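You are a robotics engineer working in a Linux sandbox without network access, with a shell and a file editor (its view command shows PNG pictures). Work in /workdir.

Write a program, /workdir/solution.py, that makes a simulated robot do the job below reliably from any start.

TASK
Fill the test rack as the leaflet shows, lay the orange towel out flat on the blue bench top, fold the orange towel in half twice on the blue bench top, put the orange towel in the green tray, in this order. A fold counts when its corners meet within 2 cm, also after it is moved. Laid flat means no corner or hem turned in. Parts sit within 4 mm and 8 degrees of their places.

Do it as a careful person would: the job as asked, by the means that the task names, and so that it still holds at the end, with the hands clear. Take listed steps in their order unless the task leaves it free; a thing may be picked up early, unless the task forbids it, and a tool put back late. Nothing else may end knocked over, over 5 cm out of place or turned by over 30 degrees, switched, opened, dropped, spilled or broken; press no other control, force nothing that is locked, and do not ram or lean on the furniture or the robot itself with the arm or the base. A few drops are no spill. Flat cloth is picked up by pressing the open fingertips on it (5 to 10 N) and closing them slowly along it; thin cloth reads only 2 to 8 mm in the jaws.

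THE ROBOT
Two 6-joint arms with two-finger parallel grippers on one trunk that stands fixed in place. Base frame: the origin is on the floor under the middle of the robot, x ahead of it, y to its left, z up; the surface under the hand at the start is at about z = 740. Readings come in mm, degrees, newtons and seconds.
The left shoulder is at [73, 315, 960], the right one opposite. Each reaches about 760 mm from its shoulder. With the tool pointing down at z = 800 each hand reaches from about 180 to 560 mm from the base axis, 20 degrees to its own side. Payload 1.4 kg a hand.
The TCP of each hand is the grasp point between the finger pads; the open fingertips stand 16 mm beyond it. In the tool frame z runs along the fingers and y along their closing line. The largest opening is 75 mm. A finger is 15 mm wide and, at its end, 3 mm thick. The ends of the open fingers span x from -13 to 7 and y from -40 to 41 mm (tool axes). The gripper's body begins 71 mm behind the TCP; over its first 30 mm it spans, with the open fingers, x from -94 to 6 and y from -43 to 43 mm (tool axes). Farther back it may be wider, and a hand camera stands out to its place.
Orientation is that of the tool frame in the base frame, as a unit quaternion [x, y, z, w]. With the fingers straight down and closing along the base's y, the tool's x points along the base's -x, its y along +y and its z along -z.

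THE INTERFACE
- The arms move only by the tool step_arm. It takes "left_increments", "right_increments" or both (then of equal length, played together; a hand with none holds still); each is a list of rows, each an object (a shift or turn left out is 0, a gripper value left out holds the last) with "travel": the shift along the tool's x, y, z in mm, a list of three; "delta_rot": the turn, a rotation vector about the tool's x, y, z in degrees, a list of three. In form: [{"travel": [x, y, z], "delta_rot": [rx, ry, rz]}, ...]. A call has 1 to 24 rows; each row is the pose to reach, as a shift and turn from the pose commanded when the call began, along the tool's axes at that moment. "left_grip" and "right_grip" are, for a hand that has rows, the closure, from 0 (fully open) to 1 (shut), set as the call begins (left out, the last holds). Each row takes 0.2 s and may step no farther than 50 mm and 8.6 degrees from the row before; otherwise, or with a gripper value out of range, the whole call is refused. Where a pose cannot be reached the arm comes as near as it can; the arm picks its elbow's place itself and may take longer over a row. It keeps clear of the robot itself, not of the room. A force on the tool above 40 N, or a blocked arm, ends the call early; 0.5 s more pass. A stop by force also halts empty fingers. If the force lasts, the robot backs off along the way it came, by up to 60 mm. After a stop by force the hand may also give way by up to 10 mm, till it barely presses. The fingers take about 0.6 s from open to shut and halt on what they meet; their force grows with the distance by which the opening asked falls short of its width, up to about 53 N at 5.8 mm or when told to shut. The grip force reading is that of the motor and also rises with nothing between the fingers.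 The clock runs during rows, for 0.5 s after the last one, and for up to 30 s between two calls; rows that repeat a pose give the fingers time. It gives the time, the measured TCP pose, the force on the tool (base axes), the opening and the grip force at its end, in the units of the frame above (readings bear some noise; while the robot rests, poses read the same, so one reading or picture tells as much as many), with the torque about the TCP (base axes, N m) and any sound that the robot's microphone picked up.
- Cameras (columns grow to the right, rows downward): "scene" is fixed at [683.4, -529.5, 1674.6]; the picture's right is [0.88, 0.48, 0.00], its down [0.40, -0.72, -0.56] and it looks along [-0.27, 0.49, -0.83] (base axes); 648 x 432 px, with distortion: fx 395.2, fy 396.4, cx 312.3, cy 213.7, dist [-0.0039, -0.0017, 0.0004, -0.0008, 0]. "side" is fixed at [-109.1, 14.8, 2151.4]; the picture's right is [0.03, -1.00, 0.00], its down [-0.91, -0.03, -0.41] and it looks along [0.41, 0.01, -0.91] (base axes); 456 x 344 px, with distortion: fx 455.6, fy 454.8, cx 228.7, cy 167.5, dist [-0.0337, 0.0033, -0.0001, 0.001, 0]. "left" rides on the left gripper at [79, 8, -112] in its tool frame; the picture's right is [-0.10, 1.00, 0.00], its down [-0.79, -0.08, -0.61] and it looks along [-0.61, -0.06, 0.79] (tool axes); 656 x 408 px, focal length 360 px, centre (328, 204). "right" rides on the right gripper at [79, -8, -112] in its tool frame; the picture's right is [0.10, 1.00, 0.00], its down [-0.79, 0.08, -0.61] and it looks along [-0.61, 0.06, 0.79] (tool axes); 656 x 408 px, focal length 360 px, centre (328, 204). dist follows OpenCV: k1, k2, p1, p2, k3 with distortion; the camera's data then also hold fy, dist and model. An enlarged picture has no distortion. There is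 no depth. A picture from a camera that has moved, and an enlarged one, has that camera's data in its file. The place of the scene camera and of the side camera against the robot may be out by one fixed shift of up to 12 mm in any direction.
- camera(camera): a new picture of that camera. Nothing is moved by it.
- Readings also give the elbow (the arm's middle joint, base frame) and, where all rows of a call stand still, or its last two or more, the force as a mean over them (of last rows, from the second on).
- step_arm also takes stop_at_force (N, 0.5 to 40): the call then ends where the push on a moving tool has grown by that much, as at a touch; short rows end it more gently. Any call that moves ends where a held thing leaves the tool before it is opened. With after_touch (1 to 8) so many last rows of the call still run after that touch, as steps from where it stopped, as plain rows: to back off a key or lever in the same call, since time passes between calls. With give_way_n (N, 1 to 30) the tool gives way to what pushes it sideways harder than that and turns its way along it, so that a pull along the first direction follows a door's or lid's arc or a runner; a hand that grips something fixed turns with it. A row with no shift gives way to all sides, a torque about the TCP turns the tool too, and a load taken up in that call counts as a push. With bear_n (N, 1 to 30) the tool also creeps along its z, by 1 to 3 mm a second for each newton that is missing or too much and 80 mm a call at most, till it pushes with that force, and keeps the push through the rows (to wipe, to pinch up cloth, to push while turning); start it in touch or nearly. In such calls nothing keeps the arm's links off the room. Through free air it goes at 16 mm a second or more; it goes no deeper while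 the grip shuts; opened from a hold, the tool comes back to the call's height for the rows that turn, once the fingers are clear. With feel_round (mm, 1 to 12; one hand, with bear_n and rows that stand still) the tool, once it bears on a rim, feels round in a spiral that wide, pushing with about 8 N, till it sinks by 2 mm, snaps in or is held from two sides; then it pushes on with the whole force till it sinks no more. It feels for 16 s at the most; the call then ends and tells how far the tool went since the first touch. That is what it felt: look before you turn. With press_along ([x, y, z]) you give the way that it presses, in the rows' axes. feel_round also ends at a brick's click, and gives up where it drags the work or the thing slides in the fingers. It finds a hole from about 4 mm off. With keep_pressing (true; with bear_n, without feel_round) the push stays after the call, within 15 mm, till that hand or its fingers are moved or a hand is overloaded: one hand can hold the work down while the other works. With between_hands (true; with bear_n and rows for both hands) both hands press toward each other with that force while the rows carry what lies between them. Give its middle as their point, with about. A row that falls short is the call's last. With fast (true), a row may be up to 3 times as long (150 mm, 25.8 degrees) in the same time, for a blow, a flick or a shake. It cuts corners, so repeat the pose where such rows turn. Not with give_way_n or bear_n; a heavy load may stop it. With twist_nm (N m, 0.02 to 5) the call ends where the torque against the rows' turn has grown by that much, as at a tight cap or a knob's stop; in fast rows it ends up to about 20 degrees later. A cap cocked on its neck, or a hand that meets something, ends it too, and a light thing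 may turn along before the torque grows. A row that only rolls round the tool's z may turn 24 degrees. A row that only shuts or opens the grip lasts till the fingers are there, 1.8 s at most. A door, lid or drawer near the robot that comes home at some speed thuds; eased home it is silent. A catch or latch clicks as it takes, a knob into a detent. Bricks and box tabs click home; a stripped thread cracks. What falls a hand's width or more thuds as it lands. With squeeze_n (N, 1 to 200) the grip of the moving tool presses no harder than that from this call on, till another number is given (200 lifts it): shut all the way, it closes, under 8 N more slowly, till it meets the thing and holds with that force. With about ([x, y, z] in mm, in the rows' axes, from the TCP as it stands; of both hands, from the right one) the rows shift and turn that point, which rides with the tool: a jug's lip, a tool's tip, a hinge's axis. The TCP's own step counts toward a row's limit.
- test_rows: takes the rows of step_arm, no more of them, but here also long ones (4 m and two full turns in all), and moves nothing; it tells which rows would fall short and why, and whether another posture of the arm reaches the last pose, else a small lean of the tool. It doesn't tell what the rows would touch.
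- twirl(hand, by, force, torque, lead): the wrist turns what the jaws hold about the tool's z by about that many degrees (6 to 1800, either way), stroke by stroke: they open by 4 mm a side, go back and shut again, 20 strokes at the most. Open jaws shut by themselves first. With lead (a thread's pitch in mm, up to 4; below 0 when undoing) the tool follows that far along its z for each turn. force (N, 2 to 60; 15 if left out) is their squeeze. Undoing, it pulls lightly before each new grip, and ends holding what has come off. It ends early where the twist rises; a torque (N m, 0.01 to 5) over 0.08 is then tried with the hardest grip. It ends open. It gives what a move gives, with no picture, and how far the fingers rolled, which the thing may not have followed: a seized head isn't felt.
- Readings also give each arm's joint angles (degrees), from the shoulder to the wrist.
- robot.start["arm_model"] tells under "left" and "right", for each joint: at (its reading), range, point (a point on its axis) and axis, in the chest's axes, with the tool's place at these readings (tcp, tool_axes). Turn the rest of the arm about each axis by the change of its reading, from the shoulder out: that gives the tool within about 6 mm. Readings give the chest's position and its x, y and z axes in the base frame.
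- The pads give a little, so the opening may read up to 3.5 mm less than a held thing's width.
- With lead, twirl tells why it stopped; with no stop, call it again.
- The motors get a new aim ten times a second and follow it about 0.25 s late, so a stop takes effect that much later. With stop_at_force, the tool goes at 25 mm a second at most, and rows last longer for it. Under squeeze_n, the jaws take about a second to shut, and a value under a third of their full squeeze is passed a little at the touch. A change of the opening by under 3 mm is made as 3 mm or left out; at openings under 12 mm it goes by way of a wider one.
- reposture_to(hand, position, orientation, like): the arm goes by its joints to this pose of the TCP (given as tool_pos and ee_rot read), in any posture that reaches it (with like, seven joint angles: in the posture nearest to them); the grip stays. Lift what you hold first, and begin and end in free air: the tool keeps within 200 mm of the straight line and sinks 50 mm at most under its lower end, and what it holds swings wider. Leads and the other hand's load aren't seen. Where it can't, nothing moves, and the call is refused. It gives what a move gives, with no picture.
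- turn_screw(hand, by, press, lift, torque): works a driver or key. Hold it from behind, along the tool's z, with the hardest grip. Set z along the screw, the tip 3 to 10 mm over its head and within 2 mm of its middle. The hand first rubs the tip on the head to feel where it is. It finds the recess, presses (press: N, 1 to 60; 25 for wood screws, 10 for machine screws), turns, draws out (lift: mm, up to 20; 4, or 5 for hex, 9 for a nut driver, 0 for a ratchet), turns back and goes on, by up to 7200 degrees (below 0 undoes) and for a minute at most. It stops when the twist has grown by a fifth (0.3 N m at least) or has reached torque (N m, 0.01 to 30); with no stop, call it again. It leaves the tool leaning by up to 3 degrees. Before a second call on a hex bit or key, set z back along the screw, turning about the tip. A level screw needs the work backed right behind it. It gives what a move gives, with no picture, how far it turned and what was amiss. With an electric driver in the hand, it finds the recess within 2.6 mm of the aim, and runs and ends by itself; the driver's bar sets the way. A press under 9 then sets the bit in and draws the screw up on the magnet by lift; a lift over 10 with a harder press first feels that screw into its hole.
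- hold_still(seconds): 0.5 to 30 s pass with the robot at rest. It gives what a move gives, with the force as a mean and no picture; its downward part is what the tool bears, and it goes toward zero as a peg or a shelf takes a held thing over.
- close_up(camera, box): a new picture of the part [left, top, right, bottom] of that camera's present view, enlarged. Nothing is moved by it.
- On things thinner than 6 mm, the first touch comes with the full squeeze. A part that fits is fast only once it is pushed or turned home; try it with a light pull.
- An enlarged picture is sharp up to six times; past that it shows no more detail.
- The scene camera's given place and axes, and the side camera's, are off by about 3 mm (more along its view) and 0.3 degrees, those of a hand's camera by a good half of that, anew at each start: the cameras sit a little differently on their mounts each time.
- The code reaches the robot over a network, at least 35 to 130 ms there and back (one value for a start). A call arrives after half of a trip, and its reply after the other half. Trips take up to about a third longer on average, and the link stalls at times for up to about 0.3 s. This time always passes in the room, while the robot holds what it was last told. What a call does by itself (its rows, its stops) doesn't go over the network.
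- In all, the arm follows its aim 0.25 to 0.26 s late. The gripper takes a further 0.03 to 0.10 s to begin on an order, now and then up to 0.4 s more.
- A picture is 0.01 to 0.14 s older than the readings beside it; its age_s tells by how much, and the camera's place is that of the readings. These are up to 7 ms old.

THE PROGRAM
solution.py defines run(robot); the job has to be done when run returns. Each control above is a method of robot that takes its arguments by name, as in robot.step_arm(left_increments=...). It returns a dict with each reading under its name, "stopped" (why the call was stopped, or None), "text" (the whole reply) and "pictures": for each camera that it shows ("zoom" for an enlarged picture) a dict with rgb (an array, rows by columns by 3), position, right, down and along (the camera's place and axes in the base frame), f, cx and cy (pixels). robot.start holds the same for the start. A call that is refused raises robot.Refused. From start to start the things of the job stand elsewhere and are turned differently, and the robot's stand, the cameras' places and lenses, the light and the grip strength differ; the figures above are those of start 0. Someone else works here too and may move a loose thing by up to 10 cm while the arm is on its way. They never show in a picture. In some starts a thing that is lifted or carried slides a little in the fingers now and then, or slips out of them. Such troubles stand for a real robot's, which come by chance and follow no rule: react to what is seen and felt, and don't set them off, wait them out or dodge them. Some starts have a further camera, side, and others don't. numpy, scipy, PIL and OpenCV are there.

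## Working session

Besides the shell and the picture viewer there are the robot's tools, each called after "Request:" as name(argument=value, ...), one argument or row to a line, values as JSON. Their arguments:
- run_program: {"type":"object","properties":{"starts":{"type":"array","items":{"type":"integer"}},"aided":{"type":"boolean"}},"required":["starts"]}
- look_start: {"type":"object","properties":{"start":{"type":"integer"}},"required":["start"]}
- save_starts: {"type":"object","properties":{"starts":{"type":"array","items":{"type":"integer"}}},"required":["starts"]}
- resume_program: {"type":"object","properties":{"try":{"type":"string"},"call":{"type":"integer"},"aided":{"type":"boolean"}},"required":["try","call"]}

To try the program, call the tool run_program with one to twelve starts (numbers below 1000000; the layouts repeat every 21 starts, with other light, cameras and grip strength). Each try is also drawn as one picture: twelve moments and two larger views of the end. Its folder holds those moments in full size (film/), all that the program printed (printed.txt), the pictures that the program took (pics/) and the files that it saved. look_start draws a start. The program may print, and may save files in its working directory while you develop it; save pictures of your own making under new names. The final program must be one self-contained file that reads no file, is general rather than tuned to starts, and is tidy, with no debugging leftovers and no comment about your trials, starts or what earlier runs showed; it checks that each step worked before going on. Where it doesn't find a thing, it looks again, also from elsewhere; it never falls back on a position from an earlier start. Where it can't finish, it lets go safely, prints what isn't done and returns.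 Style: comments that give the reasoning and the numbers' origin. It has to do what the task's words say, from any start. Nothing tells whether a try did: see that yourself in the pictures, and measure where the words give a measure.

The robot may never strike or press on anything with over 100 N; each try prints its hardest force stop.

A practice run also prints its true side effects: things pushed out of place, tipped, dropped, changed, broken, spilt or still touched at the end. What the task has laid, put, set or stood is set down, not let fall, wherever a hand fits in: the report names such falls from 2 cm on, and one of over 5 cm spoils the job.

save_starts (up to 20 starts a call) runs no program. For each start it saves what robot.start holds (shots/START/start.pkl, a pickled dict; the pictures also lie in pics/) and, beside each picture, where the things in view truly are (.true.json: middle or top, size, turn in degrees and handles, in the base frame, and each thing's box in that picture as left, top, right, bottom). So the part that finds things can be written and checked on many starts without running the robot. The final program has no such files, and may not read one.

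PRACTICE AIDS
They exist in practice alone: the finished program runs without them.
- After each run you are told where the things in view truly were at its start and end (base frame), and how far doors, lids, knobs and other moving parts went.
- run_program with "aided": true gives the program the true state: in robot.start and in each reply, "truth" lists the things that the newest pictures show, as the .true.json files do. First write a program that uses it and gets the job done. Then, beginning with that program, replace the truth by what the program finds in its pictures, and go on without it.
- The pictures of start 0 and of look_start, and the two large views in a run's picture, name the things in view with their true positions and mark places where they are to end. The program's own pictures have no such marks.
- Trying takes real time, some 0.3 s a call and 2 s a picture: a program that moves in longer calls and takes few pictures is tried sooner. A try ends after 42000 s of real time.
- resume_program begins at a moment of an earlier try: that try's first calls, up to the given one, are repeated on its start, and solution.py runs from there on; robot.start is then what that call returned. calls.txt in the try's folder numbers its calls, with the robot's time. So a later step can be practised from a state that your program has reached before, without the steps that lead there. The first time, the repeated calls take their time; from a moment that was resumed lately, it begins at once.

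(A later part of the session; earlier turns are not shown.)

```bash
cd /workdir; cat src/70_cloth.py; cat exp/dev.py
```

```text
# ---------------------------------------------------------- seeing the towel

TOWEL = np.array([275.0, 395.0])    # its sides and its thickness, measured in pictures
LAYER = 5.0
FINE = 2.0
PLAN = grid((120, 960), (-640, 860), FINE)


def fine_cell_of(points):
    index = np.rint((points - PLAN[0, 0]) / FINE).astype(int)
    return tuple(np.clip(index, 0, np.array(PLAN.shape[:2]) - 1).T)


def rectangle_round(cells):
    """The pose of the smallest rectangle round some cells, with y along the
    longer side and pointing left, and the rectangle's sides."""
    middle, sides, yaw = cv2.minAreaRect(np.float32(cells))
    yaw = wrap(yaw + (90 if sides[0] > sides[1] else 0), 180)
    return (flat(middle), rot_z(yaw)), np.sort(sides) + FINE / 2


def box_corners(pose, sides):
    """Near left, far left, far right and near right."""
    return placed(pose, flat(sides / 2 * [(-1, 1), (1, 1), (1, -1), (-1, -1)], 0))[:, :2]


class Outline:
    """The towel as seen from above: what a picture shows orange and none
    shows bare, on a map at half the height of so many layers."""

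    def __init__(self, bench, layers=1):
        self.z = BENCH_Z + layers * LAYER / 2
        self.orange, self.bare, self.lines = np.zeros((3,) + PLAN.shape[:2], bool)
        self.on_top = ndimage.binary_erosion(bench.top)[cell_of(PLAN)]
        self.cells = self.border = np.zeros((0, 2))
        self.sure = np.zeros(0, bool)   # which points of the border have bare ground beside them

    def add(self, picture, in_the_open=False):
        """Take in a picture.  `in_the_open` says that nothing stands between
        its camera and the towel, so that shadows count as bare too."""
        note("outline")  # DEV
        points = flat(PLAN, self.z)
        pixels, seen = picture.project(points), picture.sees(points)
        orange = seen & (sample(picture.colours["orange"], pixels) > 0.5)
        self.orange |= orange
        # A hem that lies on the cloth is 8 to 15 % darker than its surroundings, the weave 3 % at most.
        light = cv2.GaussianBlur(np.log(sample(picture.smooth[..., 0], pixels) + 4), (0, 0), 0.8)
        darker = cv2.morphologyEx(light, cv2.MORPH_BLACKHAT, cv2.getStructuringElement(cv2.MORPH_ELLIPSE, (9, 9)))
        self.lines |= (darker > 0.06) & ndimage.binary_erosion(ndimage.binary_closing(orange, iterations=2), iterations=3)
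        bare = ~orange if in_the_open else sample(picture.colours["bench"] + picture.colours["green"], pixels) > 0.5
        self.bare |= seen & bare
        mask = ndimage.binary_closing(self.orange & ~self.bare & self.on_top, iterations=2)
        mask = ndimage.binary_fill_holes(largest_patch(ndimage.binary_opening(mask)))
        if mask.sum() > 100:
            border = max(cv2.findContours(np.uint8(mask), cv2.RETR_EXTERNAL, cv2.CHAIN_APPROX_NONE)[0], key=len)
            border = tuple(border[:, 0, ::-1].T)
            self.cells, self.border = PLAN[mask], PLAN[border]
            disc = np.float32(norm(grid((-30, 31), (-30, 31), FINE)) <= 30)
            self.covered = cv2.filter2D(np.float32(mask), -1, disc / disc.sum())[border]
            self.sure = ndimage.binary_dilation((self.bare | ~self.on_top) & ~mask, iterations=6)[border]
        return self

    @property
    def share(self):
        """The share of the flat towel's area that it covers."""
        return len(self.cells) * FINE ** 2 / TOWEL.prod()

    def tips(self):
        """The points at which the outline comes to a tip, the sharpest first.
        At a true corner a quarter of the ground within 30 mm is covered."""
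        covered = np.where(self.sure, self.covered, 1)
        return [self.border[k] for k in np.argsort(covered) if covered[k] < 0.4
                and k == np.where(norm(self.border - self.border[k]) < 25, covered, 1).argmin()]

    def tip(self, near):
        """The tip nearest a point, and the direction of its bisector into the towel."""
        tip = min(self.tips(), key=lambda tip: norm(tip - near), default=None)
        if tip is None or norm(tip - near) > 110:
            raise Trouble("the towel's corner is not where it was")
        inward = unit(self.cells[norm(self.cells - tip) < 45].mean(0) - tip)
        close = self.border[norm(self.border - tip) < 10]
        return close[close @ inward < (close @ inward).min() + FINE].mean(0), inward

    def hem_share(self, start, end, slack):
        """On what share of the way from one point to another a hem shows.  It
        may be bowed, and pass the second point by `slack`."""
        edges = self.lines.copy()
        edges[fine_cell_of(self.border)] = True
        edges = ndimage.binary_dilation(edges, iterations=2)
        along, across = np.linspace(0.08, 0.8, 50)[:, None], unit(end - start)[::-1] * [1, -1]
        return max(edges[fine_cell_of(start + along * (end - start + miss * across)
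                                      + 4 * along * (1 - along) * bow * across)].mean()
                   for miss in np.arange(-slack, slack + 1, 5) for bow in range(-24, 25, 4))

    def rectangle(self):
        return rectangle_round(self.border)

    def corners(self):
        """Its near left, far left, far right and near right tip."""
        return np.array([self.tip(corner)[0] for corner in box_corners(*self.rectangle())])


def see_towel(bench, hands, layers=1):
    """The towel's outline, from the fixed cameras and from as many views of
    these hands as it takes to have seen all of it from near, with bare ground
    all round it, except where the other hand holds it."""
    rig, outline, close = bench.rig, Outline(bench, layers), np.zeros(PLAN.shape[:2], bool)
    for camera in rig.fixed:
        outline.add(rig.look(camera))
    used = {hand: np.zeros(len(viewpoints(hand)[0])) for hand in hands}
    searched = flat(CELLS[::12, ::12][bench.top[::12, ::12]])
    for _ in range(5):
        if len(outline.border):
            wanted = ~outline.sure | ~close[fine_cell_of(outline.border)]
            for hand in set(SIDE) - set(hands):
                wanted &= norm(outline.border - rig.arms[hand].goal[0][:2]) > 150
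            if wanted.mean() < 0.08:
                break
            points, weights = flat(outline.border[::8]), np.where(wanted[::8], 1, 0.1)
        else:
            points, weights = searched, np.ones(len(searched))
        scores = {hand: bench.views(hand, points, 560, 45) @ weights / (1 + used[hand]) / (
            1 + norm(viewpoints(hand)[0] - rig.arms[hand].goal[0]) / 2000) for hand in hands}
        for hand in sorted(hands, key=lambda hand: -scores[hand].max()):
            if OTHER[hand] in hands:
                bench.park(OTHER[hand])
            best = bench.go_to_view(hand, scores[hand])
            if best is not None:
                used[hand] += norm(viewpoints(hand)[0] - viewpoints(hand)[0][best]) < 100
                picture = rig.look(hand)
                outline.add(picture)
                close |= picture.sees(flat(PLAN))
                break
    if not len(outline.border):
        raise Trouble("the towel is not to be seen")
    bench.towel[:] = False
    bench.towel[cell_of(outline.cells)] = True
    return outline


def look_over(bench, layers=1):
    """The outline of the towel that lies free; both hands end parked."""
    outline = see_towel(bench, list(SIDE), layers)
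    for hand in SIDE:
        bench.park(hand)
    return outline


def find_tray(picture):
    """The tray's pose, or None if the picture does not show enough of it.  Its ground plan is green
    at the height of its rim and at that of its floor; the towel may part it into pieces."""
    def plan(z, *colours):
        points = flat(PLAN, z)
        return picture.sees(points) & (sample(sum(picture.colours[c] for c in colours), picture.project(points)) > 0.5)

    covered = plan(TRAY_TOP - 1, "green", "orange") & plan(BENCH_Z + 1, "green", "orange")
    pieces = ndimage.label(ndimage.binary_dilation(covered, iterations=7))[0] * (covered & plan(TRAY_TOP - 1, "green"))
    if pieces.any():
        pose, sides = rectangle_round(PLAN[pieces == np.bincount(pieces[pieces > 0]).argmax()])
        say("tray", pose[0], heading(pose[1][:, 0]), sides)  # DEV
        if (abs(sides + 5 - 2 * TRAY_HALF) < 10).all():     # its rounded edges take 5 mm
            return pose
    return None


def see_tray(bench):
    """Measure where the tray stands; it is looked for where it was, then all over the right
    half.  The green bottle must not be taken for a part of it.  Says whether it was found."""
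    bench.park("left")
    around = box_corners(bench.tray[0], 2 * TRAY_HALF + 50)
    for points in (around, CELLS[::12, ::12][(bench.top & (CELLS[..., 1] < 100))[::12, ::12]]):
        for picture in bench.scan("right", flat(np.repeat(points, 3, axis=0)), 700, 40, 3):
            note("tray")  # DEV
            pose = find_tray(bench.without_items(picture, bench.rack, 1.5))
            if pose is not None:
                bench.tray = pose, TRAY_HALF, 10
                return True
    return False


# -------------------------------------------------------- handling the towel

PRESS = 7.5         # the middle of the brief's 5 to 10 N
FINGER_END = np.array([2.0, 0, 16])


def touching(spot, axes):
    """The pose at which the fingertips are at a spot."""
    return spot - axes @ FINGER_END, axes


def fingertips_of(pose):
    return placed(pose, FINGER_END)


def give(hand, pose, force):
    """How far the soft arm must be sent past a contact to press with a force.
    It yields 1 mm for each newton at 325 mm from its shoulder."""
    return force * max(norm(pose[0][:2] - shoulder(hand)[:2]) / 325, 0.9) ** 2


def yaw_of(pose):
    return heading(np.cross(pose[1][:, 1], UP))


def leaning(bench, hand, pose):
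    """The pose, leaned along the arm (or, failing that, also turned in line with it)
    by as little as brings it within reach and keeps the hand's body off the leaflet."""
    spot = fingertips_of(pose)
    out, gap = unit(flat(spot - shoulder(hand), 0)), min(12, bench.leaflet_distance(spot) - 15)
    for turned in np.linspace(0, wrap(heading(out) - yaw_of(pose)), 21):
        for lean in sorted(range(-30, 91, 2), key=abs):
            leaned = touching(spot, turn(lean * np.cross(out, UP)) @ rot_z(turned) @ pose[1])
            if (bench.rig.arms[hand].reaches(leaned, 1)
                    and bench.leaflet_distance(placed(leaned, hand_points(0))).min() > gap):
                return leaned
    raise Trouble(f"the {hand} hand can't reach {spot.round()}")


def carry(bench, *stations, step=40.0, **options):
    """Take one hand, or both in step, through stations: poses by hand."""
    last = {hand: bench.rig.arms[hand].goal for hand in stations[0]}
    paths = {hand: [pose] for hand, pose in last.items()}
    for station in stations:
        count = max(len(line(last[hand], station[hand], step)) for hand in last)
        for hand, path in paths.items():
            path += [leaning(bench, hand, blend(last[hand], station[hand], (k + 1) / count)) for k in range(count)]
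        last = station
    bench.rig.play({hand: eased(path)[1:] for hand, path in paths.items()}, **options)


def plan_touch(bench, hand, spot, yaw, opening, drag=0):
    """The pose with both fingertips on a spot, from which they can be moved on by `drag`,
    whose yaw is nearest the one wanted and which leans least; None if there is none."""
    arm = bench.rig.arms[hand]
    choices = itertools.product(yaw + np.arange(-180, 180, 10), (0, 8, 16, 24, 32, 40, -10))
    out = heading(spot - shoulder(hand))
    for turned, lean in sorted(choices, key=lambda c: abs(wrap(c[0] - yaw)) + abs(c[1])
                               + 0.05 * abs(wrap(c[0] - out))):
        pose = touching(spot, tool_axes(turned, lean))
        touches = pose, shifted(pose, drag)
        needed = [shifted(touch, -give(hand, touch, PRESS) * UP) for touch in touches] + [look_from(pose)]
        if (all(arm.reaches(end, 2) for end in needed) and bench.room(hand, look_from(pose)) > 5
                and all(bench.room(hand, touch, opening) > 5 for touch in touches)):
            return pose
    return None


def look_from(pose):
    """From here the camera sees 50 mm all round the spot, past the open fingers."""
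    return shifted(pose, -100 * pose[1][:, 2])


def look_at_spot(bench, hand, pose, layers=1):
    """The towel's outline as a hand sees it from just before it touches.  What
    is left of the hand's errors is then the same in the look and the touch."""
    bench.travel(hand, look_from(pose), MAX_OPENING)
    return Outline(bench, layers).add(bench.rig.look(hand), in_the_open=True)


def press(bench, poses, force, **options):
    """Bring the fingertips down on their spots.  Where they meet something
    much sooner or later than expected, the aim is set right."""
    rig, depths = bench.rig, {hand: give(hand, pose, force) for hand, pose in poses.items()}
    carry(bench, {hand: shifted(pose, 20 * UP) for hand, pose in poses.items()},
          {hand: shifted(pose, -depths[hand] * UP) for hand, pose in poses.items()}, step=15, free=False, **options)
    for _ in range(2):
        past = {hand: rig.arms[hand].pose[0][2] - rig.arms[hand].goal[0][2] for hand in poses}
        errors = {hand: past[hand] - np.clip(past[hand], depths[hand], 1.4 * depths[hand]) for hand in poses}
        say("  press", [(hand, round(float(past[hand]), 1), round(depths[hand]), rig.arms[hand].force) for hand in poses])  # DEV
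        if all(abs(errors[hand]) < 0.25 * depths[hand] for hand in poses):
            break
        carry(bench, {hand: shifted(rig.arms[hand].goal, errors[hand] * UP) for hand in poses}, free=False)


def pinch(bench, poses, opening, force=PRESS):
    """Press the fingertips on the towel and close them; returns the hands that caught it."""
    rig = bench.rig
    press(bench, poses, force, **{f"{hand}_grip": 1 - opening / MAX_OPENING for hand in poses})
    rig.grip(poses, 0, 6, squeeze_n=45)
    say("  closed", [(hand, rig.arms[hand].width, rig.reply[hand + "_gripper_force"]) for hand in poses])  # DEV
    missed = [hand for hand in poses if not holds_cloth(rig.arms[hand])]
    if missed:
        rig.grip(missed, opening)
    for _ in range(2):
        with contextlib.suppress(Trouble):      # the robot stops if the cloth slips out
            carry(bench, {hand: shifted(pose, 15 * UP) for hand, pose in poses.items()}, step=15, free=False)
            break
    return [hand for hand in poses if hand not in missed and holds_cloth(rig.arms[hand])]


def holds_cloth(arm):
    return 1.7 < arm.width < 30     # the brief: cloth reads 2 mm or more


def check_pinch(rig, hands):
    for hand in hands:
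        if not holds_cloth(rig.arms[hand]):
            raise Trouble(f"the {hand} hand does not hold the towel")


def pinch_corner(bench, hand, outline, near, turned=0, tries=((34, 56), (42, 56), (42, 72))):
    """Pinch the towel's corner that lies near a point, trying pairs of inset and opening.  Closing
    across the bisector folds the tip into the jaws, so that no flap hangs beside them."""
    arm = bench.rig.arms[hand]
    for inset, opening in tries:
        for looks in range(4):
            near, inward = outline.tip(near)
            pose = plan_touch(bench, hand, flat(near + inset * inward, BENCH_Z + LAYER), heading(inward) + turned, opening)
            if pose is None:
                raise Trouble(f"the {hand} hand can't get at the towel's corner")
            if looks and norm(look_from(pose)[0] - arm.goal[0]) < 40 and norm(turn_of(pose[1] @ arm.goal[1].T)) < 45:
                break
            outline = look_at_spot(bench, hand, pose)
        note("pinch", hand=hand, tip=near, inward=inward, pose=pose, opening=opening)  # DEV
        own = norm(np.array(tw()["own_corners"])[:, :2] - near)  # DEV
        caught = pinch(bench, {hand: pose}, opening)
        say("pinch", hand, "corner", own.argmin(), round(own.min()), "inset", inset, "open", opening, "in", round(heading(inward)), "yaw", round(yaw_of(pose)), "lean", round(np.degrees(np.arccos(min(1, -pose[1][2, 2])))), "w", arm.width, bool(caught))  # DEV
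        if caught:
            return
    raise Trouble(f"the {hand} hand does not catch the towel's corner")


def tighten(bench, longest):
    """Move the hands apart until the cloth between them holds them back;
    returns the gap between their fingertips."""
    arms = bench.rig.arms
    while True:
        sent, gap = (np.subtract(*(fingertips_of(getattr(arm, name)) for arm in arms.values())) for name in ("goal", "pose"))
        say("  tighten", round(norm(sent)), round(norm(gap)))  # DEV
        if norm(sent) - norm(gap) > 14 or norm(gap) > longest:
            return norm(gap)
        carry(bench, {hand: shifted(arm.goal, 12 * SIDE[hand] * unit(sent)) for hand, arm in arms.items()}, free=False)
        check_pinch(bench.rig, SIDE)


def behind(pose, way, back, height):
    """The pose moved back against the way, with its fingertips at a height."""
    return touching(flat(fingertips_of(pose) - back * way, BENCH_Z + height), pose[1])


def hang(bench, ends, way, length, run, step=40.0):
    """Lift the towel, which reaches `length` below the hands, clear of the
    bench, at the place from where it will be drawn along `way` to the `ends`."""
    start = {hand: behind(pose, way, run, length + 30) for hand, pose in ends.items()}
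    risen = {hand: blend(bench.rig.arms[hand].goal, pose, 0.3) for hand, pose in start.items()}
    carry(bench, {hand: behind(pose, way, 0, length) for hand, pose in risen.items()}, start, step=step, free=False)
    check_pinch(bench.rig, ends)


def draw_out(bench, ends, way, length, run):
    """Lower the hanging towel and draw it along `way`, so that it trails behind
    the hands.  They sink slowly at first: slack would let the hem turn under."""
    def station(pose, part):
        low = fingertips_of(pose)[2] - BENCH_Z
        return behind(pose, way, (run - 30) * (1 - part), length - (length - low) * part * (0.35 + 0.65 * part))

    snap("hang")  # DEV
    parts = np.linspace(0, 1, int(np.hypot(run, length) / 22))
    carry(bench, *({hand: station(pose, part) for hand, pose in ends.items()} for part in parts), step=30, free=False)
    check_pinch(bench.rig, ends)
    snap("laid")  # DEV


def let_go(bench, hands, opening=MAX_OPENING):
    """Open the jaws and draw the fingers back along themselves."""
    rig = bench.rig
    rig.grip(hands, opening, 2, squeeze_n=200)
    back = {hand: shifted(rig.arms[hand].goal, -45 * rig.arms[hand].goal[1][:, 2]) for hand in hands}
    carry(bench, back, {hand: shifted(pose, 50 * UP) for hand, pose in back.items()}, step=25, free=False)


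def put_down(bench, place):
    """After trouble: lay down what the hands still hold, about the work place,
    and park them.  Returns the spots at which they were."""
    rig = bench.rig
    for hand, arm in rig.arms.items():
        if arm.astray:
            with contextlib.suppress(Trouble):
                rig.jump(hand, shifted(arm.pose, 10 * UP))
    ends = {}
    for hand, arm in rig.arms.items():
        spot = fingertips_of(arm.goal)
        if holds_cloth(arm) and spot[2] > BENCH_Z + 60:
            ends[hand] = held_at(np.clip(spot, place - [60, 170, 0], place + [80, 250, 0]), 30, yaw_of(arm.goal))
    if ends:
        with contextlib.suppress(Trouble):
            carry(bench, {hand: (at_height(pose[0], rig.arms[hand].goal[0][2]), pose[1]) for hand, pose in ends.items()},
                  ends, step=30, free=False)
    spots = [fingertips_of(arm.goal) for arm in rig.arms.values()]
    for hand, arm in rig.arms.items():
        with contextlib.suppress(Trouble):
            rig.grip([hand], MAX_OPENING, 2, squeeze_n=200)
            carry(bench, {hand: (at_height(arm.goal[0], max(arm.goal[0][2], BENCH_Z + 130)), arm.goal[1])}, free=False)
    for hand in SIDE:
        with contextlib.suppress(Trouble):
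            bench.travel(hand, PARKED[hand])
    return spots




# ---- dev only
import pickle, time, traceback
np.set_printoptions(precision=1, suppress=True, linewidth=200)
LOG = []
class Logged:
    def __init__(s, robot):
        s.r = robot; s.start = robot.start; s.Refused = robot.Refused; s.t0 = time.time()
        LOG.append(dict(call='start', args={}, reply=dict(robot.start)))
    def __getattr__(s, name):
        def f(**k):
            try: r = getattr(s.r, name)(**k)
            except s.r.Refused as e:
                LOG.append(dict(call=name, args=k, refused=str(e))); raise
            q = dict(r)
            if q.get('pictures'): q['pictures'] = {c: dict(p, rgb=cv2.imencode('.jpg', p['rgb'], [cv2.IMWRITE_JPEG_QUALITY, 96, cv2.IMWRITE_JPEG_SAMPLING_FACTOR, cv2.IMWRITE_JPEG_SAMPLING_FACTOR_444])[1].tobytes()) for c, p in q['pictures'].items()}
            LOG.append(dict(call=name, args=k, reply=q)); return r
        return f
def ncalls(): return sum(1 for l in LOG if 'reply' in l) - 1
def note(tag, **k):
    LOG.append(dict(note=tag, n=ncalls(), **k))
def say(*a):
    t = [l['reply']['time'] for l in LOG if 'reply' in l and 'time' in l['reply']][-1]
    with open('say.txt', 'a') as f: print(f'[{ncalls()} {t:.0f}s]', *a, file=f)
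def truth(name):
    return [t for t in LOG[0]['reply']['truth'] if name in t['name']]
def run(robot):
    try: main(Logged(robot))
    except Exception:
        say(traceback.format_exc()[-900:]); print(traceback.format_exc().splitlines()[-1][:150])
    finally:
        pickle.dump(LOG, open('log.pkl', 'wb'))
DEV = {}
def snap(tag, cam=None):
    rig = DEV.get('rig')
    if rig is None: return
    for cam in ([cam] if cam else list(rig.fixed)[:DEV.get('cams', 1)]):
        c = DEV.get('mid', np.array([450, 150, 800.]))
        rig.look(cam, c + np.array([(x, y, z) for x in (-220, 220) for y in (-280, 280) for z in (-60, 200 if tag == 'hang' else 0)])); note('snap-' + tag)
    t = tw()
    say('snap', tag, np.int32(t['own_corners']).tolist(), t['lies_open'], 'w', [a.width for a in rig.arms.values()], 'wall', int(time.time() - DEV['t0']))
def tw():
    for l in LOG[::-1]:
        for t in (l.get('reply') or {}).get('truth') or []:
            if t['name'] == 'orange towel': return t
def clear(bench):
    rig = bench.rig; h = 'left'
    items = {tuple(t['centre']): t for t in LOG[0]['reply']['truth'] if t['name'].startswith('sample') or 'bottle' in t['name']}
    b = truth('blue bench')[0]['top']; bench.park('right')
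    for c, t in sorted(items.items(), key=lambda a: -a[0][1]):
        c = np.array(c); yaw = heading(c - shoulder(h))
        if 'vial' in t['name']: yaw = yaw + wrap(t['yaw'] - yaw, 90)
        if c[1] > b[1] + 500: continue
        try:
            if c[0] < 300: yaw += 90 if yaw < 0 else -90
            g = leaning(bench, h, (at_height(c, 780), tool_axes(yaw))); up = shifted(g, 100 * UP)
            bench.travel(h, up, 52); carry(bench, {h: g}, step=45); rig.grip([h], 0, 1)
            d = np.array([max(b[0] - 420, 130), max(b[1] + 500, 600), 900.]) if b[0] > 540 else np.array([200, b[1] + 700, 900.])
            carry(bench, {h: up}, step=45); bench.travel(h, (d, tool_axes(70))); rig.grip([h], 50, 1)
        except Trouble as t:
            say('clear', c, t); rig.jump(h, PARKED[h]); rig.grip([h], 50, 1)
def quick(robot):
    bench = Bench(Rig(robot)); DEV.update(rig=bench.rig, t0=time.time())
    bench.get_ready(); say("rack", bench.rack[0], *[arm.errors for arm in bench.rig.arms.values()])
    bench.survey('left', lambda: True); bench.items = []; bench.place_leaflet()
    bench.racked = {hole: Item(kind, (flat(hole, -22), np.eye(3))) for kind, hole in STEPS}
    clear(bench); bench.park('left')
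    return bench

class Saver(pickle.Pickler):
    def persistent_id(s, o): return o.__name__ if isinstance(o, type) and globals().get(o.__name__) is o else None
class Loader(pickle.Unpickler):
    def persistent_load(s, n): return globals()[n]
def keep(tag, **k):
    "checkpoint for resume_program"
    b = DEV['bench']; r = b.rig.robot; b.rig.robot = None
    try:
        with open(f'cp{ncalls() + DEV.get("base", 0)}.pkl', 'wb') as f: Saver(f).dump(dict(bench=b, tints=BENCH_TINTS, tag=tag, **k))
        say('CHECKPOINT', tag)
    except Exception as e: say('no checkpoint', e)
    b.rig.robot = r
def restore(robot, path):
    c = Loader(open(path, 'rb')).load(); b = c['bench']; b.rig.robot = robot; BENCH_TINTS.update(c['tints'])
    DEV.update(rig=b.rig, t0=time.time(), bench=b, cp=c); return b
```

```bash
cd /workdir; cat src/80_towel.py; cat src/00_head.py
```

```text
# ---------------------------------------------------------- spreading it out

X, Y = np.eye(3)[:2]
TIME_LIMIT = 2400.0     # three times what the job takes if nothing goes wrong
THICK = 6.5     # one layer reads up to 5.5 mm in the jaws, two 7 or more


def in_time(bench):
    return bench.rig.reply["time"] < TIME_LIMIT


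def work_place(bench):
    """The middle of a free patch of the bench that both hands reach well."""
    reach = np.max([norm(CELLS + TOWEL / 2 * [1, SIDE[hand]] - shoulder(hand)[:2]) for hand in SIDE], 0)
    score = -0.1 * reach - np.maximum(reach - 635, 0)                   # 635 takes 36 degrees of lean
    score[CELLS[..., 0] - TOWEL[0] / 2 < CHEST[1, 0] + 95] = -np.inf    # room for the hands' cameras
    points = flat(CELLS, BENCH_Z + 10)
    # The hands need most room beside the tall things.
    for distance, wanted in ((CELL * ndimage.distance_transform_edt(bench.top), 35), (bench.leaflet_distance(points), 70),
                             (bench.tray_distance(points), 25), (box_distance(placed(inverse(bench.rack), points), RACK_BOX), 60)):
        gap = ndimage.minimum_filter(distance, np.int32(TOWEL / CELL) + 1)
        score += np.minimum(gap, wanted) + 20 * np.minimum(gap, 10)
    return flat(CELLS.reshape(-1, 2)[score.argmax()])


def held_at(point, height, yaw):
    return touching(flat(point, BENCH_Z + height), tool_axes(yaw))


def abreast(middle, gap, height, yaw):
    """Poses of both hands beside a point; the yaw is that of the right one."""
    return {hand: held_at(middle + side * gap / 2 * Y, height, -side * yaw) for hand, side in SIDE.items()}


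def near_any(point, places):
    return any(norm(point - place[:2]) < 75 for place in places)


def take_tip(bench, outline, worn):
    """Pinch one layer at a tip of the heap with the left hand, and say whether
    that worked.  Tips at which it has failed before come last."""
    def reached(tip):
        tip, inward = outline.tip(tip)
        return plan_touch(bench, "left", flat(tip + 34 * inward, BENCH_Z + LAYER), heading(inward), 56) is not None

    tips = list(itertools.islice(filter(reached, outline.tips()), 3))
    for tip in sorted(tips, key=lambda tip: (near_any(tip, worn), tip[0] - tip[1])):
        with contextlib.suppress(Trouble):
            for tries in (((34, 56), (42, 56), (42, 72)), ((30, 44), (30, 50))):    # narrower jaws catch less
                pinch_corner(bench, "left", outline, tip, tries=tries)
                if bench.rig.arms["left"].width < THICK:
                    return True
                let_go(bench, ["left"])
    return False


def take_anywhere(bench, outline, worn):
    """Pinch the heap near one of its ends, its top layer alone if that can be
    done; returns the hand that holds it."""
    spots = [spot for spot in outline.cells[::40] if norm(outline.border - spot).min() > 22]
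    spots.sort(key=lambda spot: 100 * near_any(spot, worn) - norm(spot - outline.cells.mean(0)))
    for hand in SIDE:
        bench.park(OTHER[hand])
        poses = (plan_touch(bench, hand, flat(spot, BENCH_Z + 2 * LAYER), heading(spot - shoulder(hand)[:2]), 66)
                 for spot in spots if norm(spot - shoulder(hand)[:2]) < 600)
        for opening, pose in zip((44, 54, 66), itertools.islice(filter(None, poses), 0, None, 4)):
            bench.travel(hand, look_from(pose), MAX_OPENING)
            if pinch(bench, {hand: pose}, opening):
                return hand
    raise Trouble("neither hand gets hold of the towel")


def open_up(bench, place, outline, worn):
    """Take hold of the two corners of a long side.

    Hung by one corner, its lowest point is the opposite one.  Stretched between
    the two, it hangs in two flaps that end in the other corners."""
    left, right = bench.rig.arms.values()
    bench.park("right")
    by_tip = take_tip(bench, outline, worn)
    if not by_tip and take_anywhere(bench, outline, worn) == "right":
        ends = {"right": held_at(place, 40, 30)}
        hang(bench, ends, Y, 300, 110)
        draw_out(bench, ends, Y, 300, 110)
        raise Trouble("the towel lay beyond the left hand's reach")
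    length = norm(TOWEL) - 25 if by_tip else TOWEL[1] - 25
    beyond = 110 + 0.4 * max(place[1] - 75, 0)      # how far right it starts, for the right hand to reach its end
    ends = {"left": held_at(place + [-20, length - beyond, 0], 25, -30)}
    hang(bench, ends, Y, length, length + 30)
    draw_out(bench, ends, Y, length, length + 30)
    if not by_tip:
        raise Trouble("no corner of the towel lay free")
    outline = see_towel(bench, ["right"])
    distances = norm(outline.border - fingertips_of(left.pose)[:2])
    say("cone", round(distances.max()))  # DEV
    if distances.max() < 300:
        raise Trouble("the towel has not unfolded as it hung")
    pinch_corner(bench, "right", outline, outline.border[distances.argmax()])
    gap = norm(fingertips_of(left.goal) - fingertips_of(right.goal))
    middle = place + [TOWEL[0] / 2 - 20, 35, 0]
    hang(bench, abreast(middle, max(gap - 20, 260), 25, 60), X, 225, 270)
    gap = tighten(bench, norm(TOWEL) - 45)
    draw_out(bench, abreast(middle, gap, 25, 60), X, 225, 270)
    let_go(bench, ["right"])
    # Only the upper flap's corner will do; the upper flap would hang over the other's hem.
    outline, held = see_towel(bench, ["right"]), fingertips_of(left.pose)[:2]
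    tips = [tip for tip in outline.tips() if tip[0] < held[0] - 70 and abs(norm(tip - held) - TOWEL[1] + 45) < 70]
    shares = [outline.hem_share(tip, held, 50) for tip in tips]
    say("tips", [(np.int32(tip).tolist(), round(norm(tip - held)), round(float(outline.hem_share(tip, held, 50)), 2)) for tip in outline.tips()])  # DEV
    if max(shares, default=0) < 0.75:
        raise Trouble("the hem that lies open ends at neither hand")
    pinch_corner(bench, "right", outline, tips[np.argmax(shares)])
    if right.width > THICK:
        raise Trouble("the right hand has caught both flaps")


def open_hem(outline, last_way):
    """The left and right corner of the best long hem that lies open across the
    robot's front, and the way from the towel to it; None if there is none.
    The hem that was held last still has its pleats, so the other one is better."""
    best = np.inf, None
    for right, left in itertools.permutations(outline.tips()[:6], 2):
        short = TOWEL[1] - norm(left - right)
        if left[1] - right[1] > 250 and -25 < short < 45 and outline.hem_share(left, right, 0) > 0.85:
            way = X * np.sign((left + right)[0] / 2 - outline.cells[:, 0].mean())
            creases = sum((norm(PLAN[outline.lines] - corner) < 70).sum() for corner in (left, right))
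            cost = abs(short) + 0.1 * creases + 40 * (way @ last_way > 0)
            say("  hem", left, right, round(short), creases, round(cost))  # DEV
            if cost < best[0]:
                best = cost, ({"left": left, "right": right}, way)
    return best[1]


def take_hem(bench, outline, corners, way):
    for hand in SIDE:
        pinch_corner(bench, hand, outline, corners[hand], 180 * (way[0] > 0))
        if outline.share < 0.7 and bench.rig.arms[hand].width > THICK:
            raise Trouble(f"the {hand} hand has caught more than a corner")


def lay_flat(bench, place, way):
    """Lay the towel by the corners of a long side, which end up ahead on the
    way.  Let go 40 mm up, they open out as they sink; lower, their pleats stay."""
    middle, length, yaw = place + (TOWEL[0] / 2 - 35) * way, TOWEL[0] - 25, -45 * way[0]
    hang(bench, abreast(middle, TOWEL[1] - 115, 40, yaw), way, length, length + 40)
    gap = tighten(bench, TOWEL[1] - 20)
    say("lay", round(gap))  # DEV
    draw_out(bench, abreast(middle, gap + 4, 40, yaw), way, length, length + 40)
    let_go(bench, list(SIDE), 60)


def smooth_hem(bench, outline, corners, goals):
    """Press shut fingers on each of a long hem's corners and slide them to their
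    goals, as far as these are within reach.  Unlike a pinch, it leaves no pleat."""
    rig, poses, drags = bench.rig, {}, {}
    for hand, near, goal in zip(SIDE, corners, goals):
        view = outline
        for looks in range(2):
            near, inward = view.tip(near)
            spot = flat(near + 22 * inward, BENCH_Z + LAYER)
            for part in (1, 0.6, 0.3):
                drags[hand] = flat(part * (goal - near), 0)
                poses[hand] = plan_touch(bench, hand, spot, heading(spot - shoulder(hand)), 0, drags[hand])
                if poses[hand] is not None:
                    break
            else:
                raise Trouble(f"the {hand} hand can't get at the towel's corner")
            if not looks:
                view = look_at_spot(bench, hand, poses[hand])
    before = np.array(tw()["own_corners"])  # DEV
    press(bench, poses, PRESS, left_grip=1, right_grip=1)
    start = {hand: arm.pose[0] for hand, arm in rig.arms.items()}  # DEV
    carry(bench, {hand: shifted(arm.goal, drags[hand]) for hand, arm in rig.arms.items()}, step=10, free=False)
    say("drag", [(hand, drags[hand][:2], arm.pose[0] - start[hand], arm.force) for hand, arm in rig.arms.items()])  # DEV
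    carry(bench, {hand: shifted(arm.pose, 60 * UP) for hand, arm in rig.arms.items()}, step=30, free=False)
    snap("smoothed")  # DEV
    say("  moved", np.int32(np.array(tw()["own_corners"]) - before)[:, :2].tolist())  # DEV


def smooth(bench, place, outline):
    """Pull the ridges out of a towel that lies open: by the far hem, then the near one.
    Each corner is sent some 15 mm too far, since the soft arms trail as they drag."""
    corners = outline.corners()
    sides = outline.rectangle()[0][0][1] + (TOWEL[1] / 2 + 15) * np.array([1, -1])
    far = max(place[0] + TOWEL[0] / 2 + 20, corners[1:3, 0].max() + 15)
    near = max(far - TOWEL[0] - 35, place[0] - TOWEL[0] / 2 - 25)
    for x, hem in ((far, corners[[1, 2]]), (near, corners[[0, 3]])):
        smooth_hem(bench, outline, hem, np.stack([[x, x], sides], 1))


def shortfalls(outline):
    """By how much the left, far, right and near side are shorter than the
    towel's; all of their length if it has not four corners."""
    with contextlib.suppress(Trouble):
        corners = outline.corners()
        say("sides", round(outline.share, 3), np.tile(TOWEL, 2) - norm(corners - np.roll(corners, -1, axis=0)))  # DEV
        return np.tile(TOWEL, 2) - norm(corners - np.roll(corners, -1, axis=0))
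    return np.tile(TOWEL, 2)


def lies_open(outline):
    """Whether no more than ridges seem to keep it from lying flat."""
    short = shortfalls(outline)
    return outline.share > 0.75 and short.min() > -20 and short.max() < 125


def lies_flat(outline, lenient=True):
    """Whether it covers its full area and all four sides have their full
    length, short of what low waves and the rounding of the tips take."""
    share, short = (0.95, [22, 32]) if lenient else (0.975, [16, 20])
    return outline.share > share and (abs(shortfalls(outline)) < np.tile(short, 2)).all()


def spread_towel(bench, place, outline):
    """Lay the towel out until it lies flat; returns its outline.  A lay that nearly
    worked is smoothed, or repeated by a hem; otherwise it starts again from a corner."""
    way, worn, hems_left, smoothings_left = 0 * X, [], 0, 1
    DEV["done"] = 0  # DEV
    while in_time(bench):
        before = outline.share
        smoothing = smoothings_left and lies_open(outline)
        hem = open_hem(outline, way) if hems_left and not smoothing else None
        say("SMOOTH" if smoothing else "REFINE" if hem else "OPEN", hem[1] if hem else "")  # DEV
        try:
            if smoothing:
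                smoothings_left -= 1
                smooth(bench, place, outline)
            else:
                smoothings_left = 2
                if hem:
                    way, hems_left = hem[1], hems_left - 1
                    take_hem(bench, outline, *hem)
                else:
                    way, hems_left = 0 * X, 3
                    open_up(bench, place, outline, worn)
                    way, hems_left = -X, 2
                lay_flat(bench, place, way)
                worn = []
        except Trouble as trouble:
            print(f"Trying again: {trouble}.")
            say("TROUBLE", trouble)  # DEV
            worn = put_down(bench, place)
        outline = look_over(bench)
        report(bench, outline, "flat")  # DEV
        if smoothing and outline.share < before + 0.015:
            smoothings_left = 0
        if hem and outline.share < 0.7:
            hems_left = 0
        if lies_flat(outline, lenient=not smoothings_left):
            return outline
    raise Trouble("the towel does not come to lie flat")

"""Fill the test rack, spread the towel, fold it twice and put it in the tray.

Lengths are in mm, angles in degrees, forces in N.  A pose is (position,
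rotation matrix) in the base frame.
"""
import contextlib
import copy
import functools
import itertools

import cv2
import numpy as np
from scipy import ndimage
from scipy.optimize import least_squares
from scipy.spatial.transform import Rotation

BENCH_Z = 740.0                     # height of the bench top, from the brief
SIDE = {"left": 1, "right": -1}
OTHER = {"left": "right", "right": "left"}
UP = np.array([0.0, 0.0, 1.0])
DOWN = np.diag([-1.0, 1.0, -1.0])   # fingers down, camera on the robot's side


class Trouble(Exception):
    """A step did not work; the text says what was seen or felt."""


# ---------------------------------------------------------------- geometry

def rot_x(angle):
    c, s = np.cos(np.radians(angle)), np.sin(np.radians(angle))
    return np.array([[1, 0, 0], [0, c, -s], [0, s, c]])


def rot_y(angle):
    c, s = np.cos(np.radians(angle)), np.sin(np.radians(angle))
    return np.array([[c, 0, s], [0, 1, 0], [-s, 0, c]])


def rot_z(angle):
    c, s = np.cos(np.radians(angle)), np.sin(np.radians(angle))
    return np.array([[c, -s, 0], [s, c, 0], [0, 0, 1]])


def turn(vector):
    """The matrix of a rotation vector."""
    return cv2.Rodrigues(np.radians(np.asarray(vector, float)))[0]


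def turn_of(matrix):
    """The rotation vector of a matrix."""
    return Rotation.from_matrix(matrix).as_rotvec(degrees=True)


def norm(vectors):
    return np.linalg.norm(vectors, axis=-1)


def unit(vectors):
    vectors = np.asarray(vectors, float)
    return vectors / np.maximum(norm(vectors), 1e-9)[..., None]


def heading(vector):
    return np.degrees(np.arctan2(vector[1], vector[0]))


def wrap(angle, period=360.0):
    return (angle + period / 2) % period - period / 2


def at_height(point, z):
    return np.array([point[0], point[1], z], float)


def flat(points, z=BENCH_Z):
    """Points of a level plane from their x and y."""
    points = np.asarray(points, float)[..., :2]
    return np.concatenate([points, np.full(points.shape[:-1] + (1,), z)], -1)


def placed(pose, points):
    """Points given in the frame of a pose, in the base frame."""
    return pose[0] + np.asarray(points, float) @ pose[1].T


def compose(outer, inner):
    return placed(outer, inner[0]), outer[1] @ inner[1]


def inverse(pose):
    return -pose[1].T @ pose[0], pose[1].T


def nudged(pose, change):
    """A pose shifted by change[:3] and turned about its origin by change[3:]."""
    return pose[0] + change[:3], turn(change[3:]) @ pose[1]


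def shifted(pose, shift):
    return pose[0] + shift, pose[1]


def blend(first, second, part):
    return (first[0] + part * (second[0] - first[0]),
            turn(part * turn_of(second[1] @ first[1].T)) @ first[1])


def tool_axes(yaw, lean=0.0):
    """Tool axes with a level closing line; the camera looks towards `yaw`,
    and the fingers lean that way by `lean`."""
    return rot_z(yaw) @ rot_y(-lean) @ DOWN


# -------------------------------------------------------------- kinematics
# Link lengths and joint ranges are those of robot.start["arm_model"].  The six
# angles are counted alike for both arms: swing, shoulder, elbow, wrist pitch,
# wrist side tilt, roll.

UPPER_ARM = 264.0
FOREARM = np.array([245.0, 0.0, 60.0])
WRIST = 74.0
HAND = np.array([44.0, 0.0, 166.3])     # wrist centre to TCP, tool axes
# The ranges, less a margin for the joints' offsets and lag; the elbow also
# keeps off its stretched position at 14 degrees, where it is hard to control.
JOINT_LOW = np.array([-130, -70, 34, -83, -75, -112.0])
JOINT_HIGH = np.array([130, 112, 168, 83, 75, 112.0])


def shoulder(hand):
    return np.array([60.0, 300.0 * SIDE[hand], 960.0])


def chain(hand, q):
    """Shoulder, elbow, wrist pitch axis and wrist centre, and the tool's axes."""
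    axes = rot_z(q[0])
    points = [shoulder(hand) + 20 * axes[:, 0]]
    for angle, link in ((q[1], UPPER_ARM * UP), (q[2] - 90, FOREARM), (q[3] - 90, -WRIST * UP)):
        axes = axes @ rot_y(angle)
        points.append(points[-1] + axes @ link)
    return points, axes @ rot_x(q[4]) @ rot_z(q[5]) @ DOWN


def forward(hand, q):
    points, axes = chain(hand, q)
    return points[-1] + axes @ HAND, axes


def joints_for(hand, pose):
    """Joint angles for a pose, elbow up; a pose too far away gives a
    stretched elbow, which within_range refuses."""
    wrist = pose[0] - pose[1] @ HAND - shoulder(hand)
    swing = heading(wrist)
    m = rot_z(-swing) @ pose[1] @ DOWN
    pitch = np.degrees(np.arctan2(m[0, 2], m[2, 2]))
    tilt = np.degrees(np.arcsin(np.clip(-m[1, 2], -1, 1)))
    roll = np.degrees(np.arctan2(m[1, 0], m[1, 1]))
    out, _, up = [norm(wrist[:2]) - 20, 0, wrist[2]] + WRIST * rot_y(pitch)[:, 2]
    fore = norm(FOREARM)
    cosine = (out ** 2 + up ** 2 - UPPER_ARM ** 2 - fore ** 2) / (2 * UPPER_ARM * fore)
    bend = np.arccos(np.clip(cosine, -1, 1))
    lift = np.degrees(np.arctan2(out, up)
                      - np.arctan2(fore * np.sin(bend), UPPER_ARM + fore * np.cos(bend)))
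    elbow = np.degrees(bend + np.arctan2(FOREARM[2], FOREARM[0]))
    return np.array([swing, lift, elbow, pitch + 180 - lift - elbow, tilt, roll])


def within_range(q, margin=0.0):
    return bool(np.all(q > JOINT_LOW + margin) and np.all(q < JOINT_HIGH - margin))
```

```bash
cd /workdir; for r in 038 039; do echo == $r; grep -v "press\|closed" runs/${r}_start115/say.txt | cut -c1-210; done; ls runs/039_start115
```

```text
== 038
[7 379s] top [[0, -15, 3], [-8, -16, 8], [19, -243, 153], [18, -227, 122]] rel [[8, 1], [0, 0], [27, -227], [26, -211]] [7.2, 56.3] wall 189
[9 382s] nose 202.5
[11 384s] pull 85 40 nose 202.5 [ 69.  -84.8  37.8] [[8, 0, 3], [0, 0, 8], [22, -121, 48], [24, -113, 25]]
[13 386s] pull 72 36 nose 196.5 [ 68.6 -73.2  33.9] [[6, 1, 3], [-2, 0, 8], [21, -109, 46], [24, -103, 26]]
[14 386s] pulled [[6, 1, 3], [-2, 0, 8], [21, -109, 46], [24, -103, 26]] rel [[8, 1], [0, 0], [23, -110], [26, -104]] [7.2, 56.3] wall 272
[17 389s] up [[6, 1, 3], [-2, 0, 8], [9, -100, 57], [19, -98, 26]] rel [[8, 1], [0, 0], [11, -101], [21, -99]] [75.1, 56.3] wall 302
[20 396s] nose 194.0
[22 399s] brushed [[6, 1, 3], [-2, 0, 8], [4, 8, 15], [10, -9, 21]] rel [[8, 1], [0, 0], [6, 8], [12, -10]] [0.0, 56.3] wall 345
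[22 399s] CHECKPOINT fold2
[25 407s] pin [  54.2 -150.8   11. ] [  53.8 -161.6   11. ]
[26 410s] tips [[49, -207, 2], [51, -151, 22]] [-4.2 -6.8 12.1]
[27 412s] tips [[51, -202, 3], [53, -158, 23]] [ 3.8 -0.1  9. ]
[28 414s] tips [[57, -190, 4], [59, -158, 25]] [ 4.2 -3.4 10. ]
[29 415s] tips [[64, -172, 3], [65, -153, 25]] [ 0.6 -6.2 11.9]
[30 415s] scooped [[5, 0, 3], [-3, 0, 8], [3, 6, 15], [8, -13, 21]] rel [[8, 1], [0, 0], [6, 7], [11, -13]] [0.0, 29.0] wall 424
[32 418s] tips [[61, -150, 17], [61, -145, 23]] [-0.3 -0.9 -1.2]
[33 418s] shut [[7, 10, 3], [-1, 9, 8], [5, 16, 15], [10, -3, 22]] rel [[8, 1], [0, 0], [6, 7], [11, -13]] [0.0, 7.7] wall 468
[37 426s] snap hang [[433, -125, 777], [427, -85, 824], [425, -84, 790], [422, -111, 783]] 0.1 w [0.0, 7.6] wall 586
[39 430s] snap laid [[411, -196, 747], [415, -216, 766], [418, -189, 759], [409, -193, 752]] 0.25 w [0.0, 7.6] wall 657
[40 430s] laid [[6, 4, 7], [4, 7, 12], [13, 11, 19], [10, -16, 26]] rel [[2, -3], [0, 0], [9, 4], [6, -23]] [0.0, 7.6] wall 659
[44 438s] tray [[6, 4, 7], [4, 8, 12], [13, 11, 19], [10, -15, 26]] rel [[2, -4], [0, 0], [9, 3], [6, -23]] [0.0, 44.6] wall 703
== 039
[7 379s] top [[0, -15, 3], [-8, -16, 8], [19, -243, 153], [18, -227, 122]] rel [[8, 1], [0, 0], [27, -227], [26, -211]] [7.2, 56.3] wall 188
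[9 382s] nose 202.5
[11 384s] pull 80 38 nose 201.0 [ 68.8 -80.3  36.2] [[8, 0, 3], [0, 0, 8], [21, -116, 48], [24, -109, 26]]
[13 386s] pull 75 36 nose 198.5 [ 68.8 -75.4  33.9] [[7, 0, 3], [-1, 0, 8], [21, -111, 46], [24, -105, 26]]
[15 387s] pull 70 35 nose 195.2 [ 69.2 -70.8  32.6] [[6, 2, 3], [-2, 1, 8], [21, -106, 45], [25, -101, 26]]
[16 387s] pulled [[6, 2, 3], [-2, 1, 8], [21, -106, 45], [25, -101, 26]] rel [[8, 1], [0, 0], [23, -108], [27, -103]] [7.2, 56.3] wall 319
[19 391s] up [[6, 2, 3], [-2, 1, 8], [10, -99, 57], [20, -97, 26]] rel [[8, 1], [0, 0], [12, -101], [22, -99]] [75.1, 56.3] wall 334
[22 398s] nose 193.0
[24 401s] brushed [[6, 2, 3], [-2, 1, 8], [5, 9, 15], [11, -8, 22]] rel [[8, 1], [0, 0], [7, 8], [13, -10]] [0.0, 56.3] wall 376
[24 401s] CHECKPOINT fold2
[27 408s] pin [  36.3 -148.9   11. ] [  35.9 -161.    11. ]
[28 412s] tips [[32, -205, 2], [34, -149, 22]] [-1.6 -3.2 11.8]
[29 414s] tips [[34, -200, 3], [36, -156, 24]] [ 3.3 -0.5  8.7]
[30 415s] tips [[39, -188, 4], [41, -157, 25]] [ 2.7 -4.   9.4]
[31 417s] tips [[46, -170, 3], [47, -151, 25]] [-0.2 -5.8 10.8]
[32 417s] scooped [[4, -1, 3], [-4, -2, 8], [3, 4, 15], [8, -14, 21]] rel [[8, 1], [0, 0], [7, 7], [12, -12]] [0.0, 29.0] wall 475
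[34 420s] tips [[42, -148, 18], [42, -143, 24]] [ 0.1 -0.9 -2.3]
[35 420s] shut [[9, 12, 3], [1, 11, 8], [8, 18, 15], [12, -1, 22]] rel [[8, 1], [0, 0], [7, 7], [11, -13]] [0.0, 7.9] wall 515
[39 428s] snap hang [[485, -124, 780], [484, -84, 818], [480, -89, 785], [472, -111, 783]] 0.09 w [0.0, 7.6] wall 608
[41 431s] laid [[38, 28, 3], [27, 43, 3], [29, 59, 4], [30, 51, 32]] rel [[11, -15], [0, 0], [2, 16], [3, 8]] [0.0, 7.6] wall 632
[43 433s] laid [[4, -8, 7], [-1, -1, 11], [1, 8, 17], [3, -13, 25]] rel [[5, -7], [0, 0], [2, 9], [4, -12]] [0.0, 7.6] wall 651
[45 436s] laid [[3, -11, 7], [-2, -4, 11], [1, 3, 17], [0, -22, 26]] rel [[5, -7], [0, 0], [3, 7], [2, -18]] [0.0, 7.4] wall 671
[49 443s] tray [[3, -11, 7], [-2, -4, 10], [1, 3, 17], [0, -21, 26]] rel [[5, -7], [0, 0], [3, 7], [2, -17]] [0.0, 45.4] wall 692
calls.txt
cp199.pkl
film
film.png
log.pkl
pics
printed.txt
say.txt
solution.py
```

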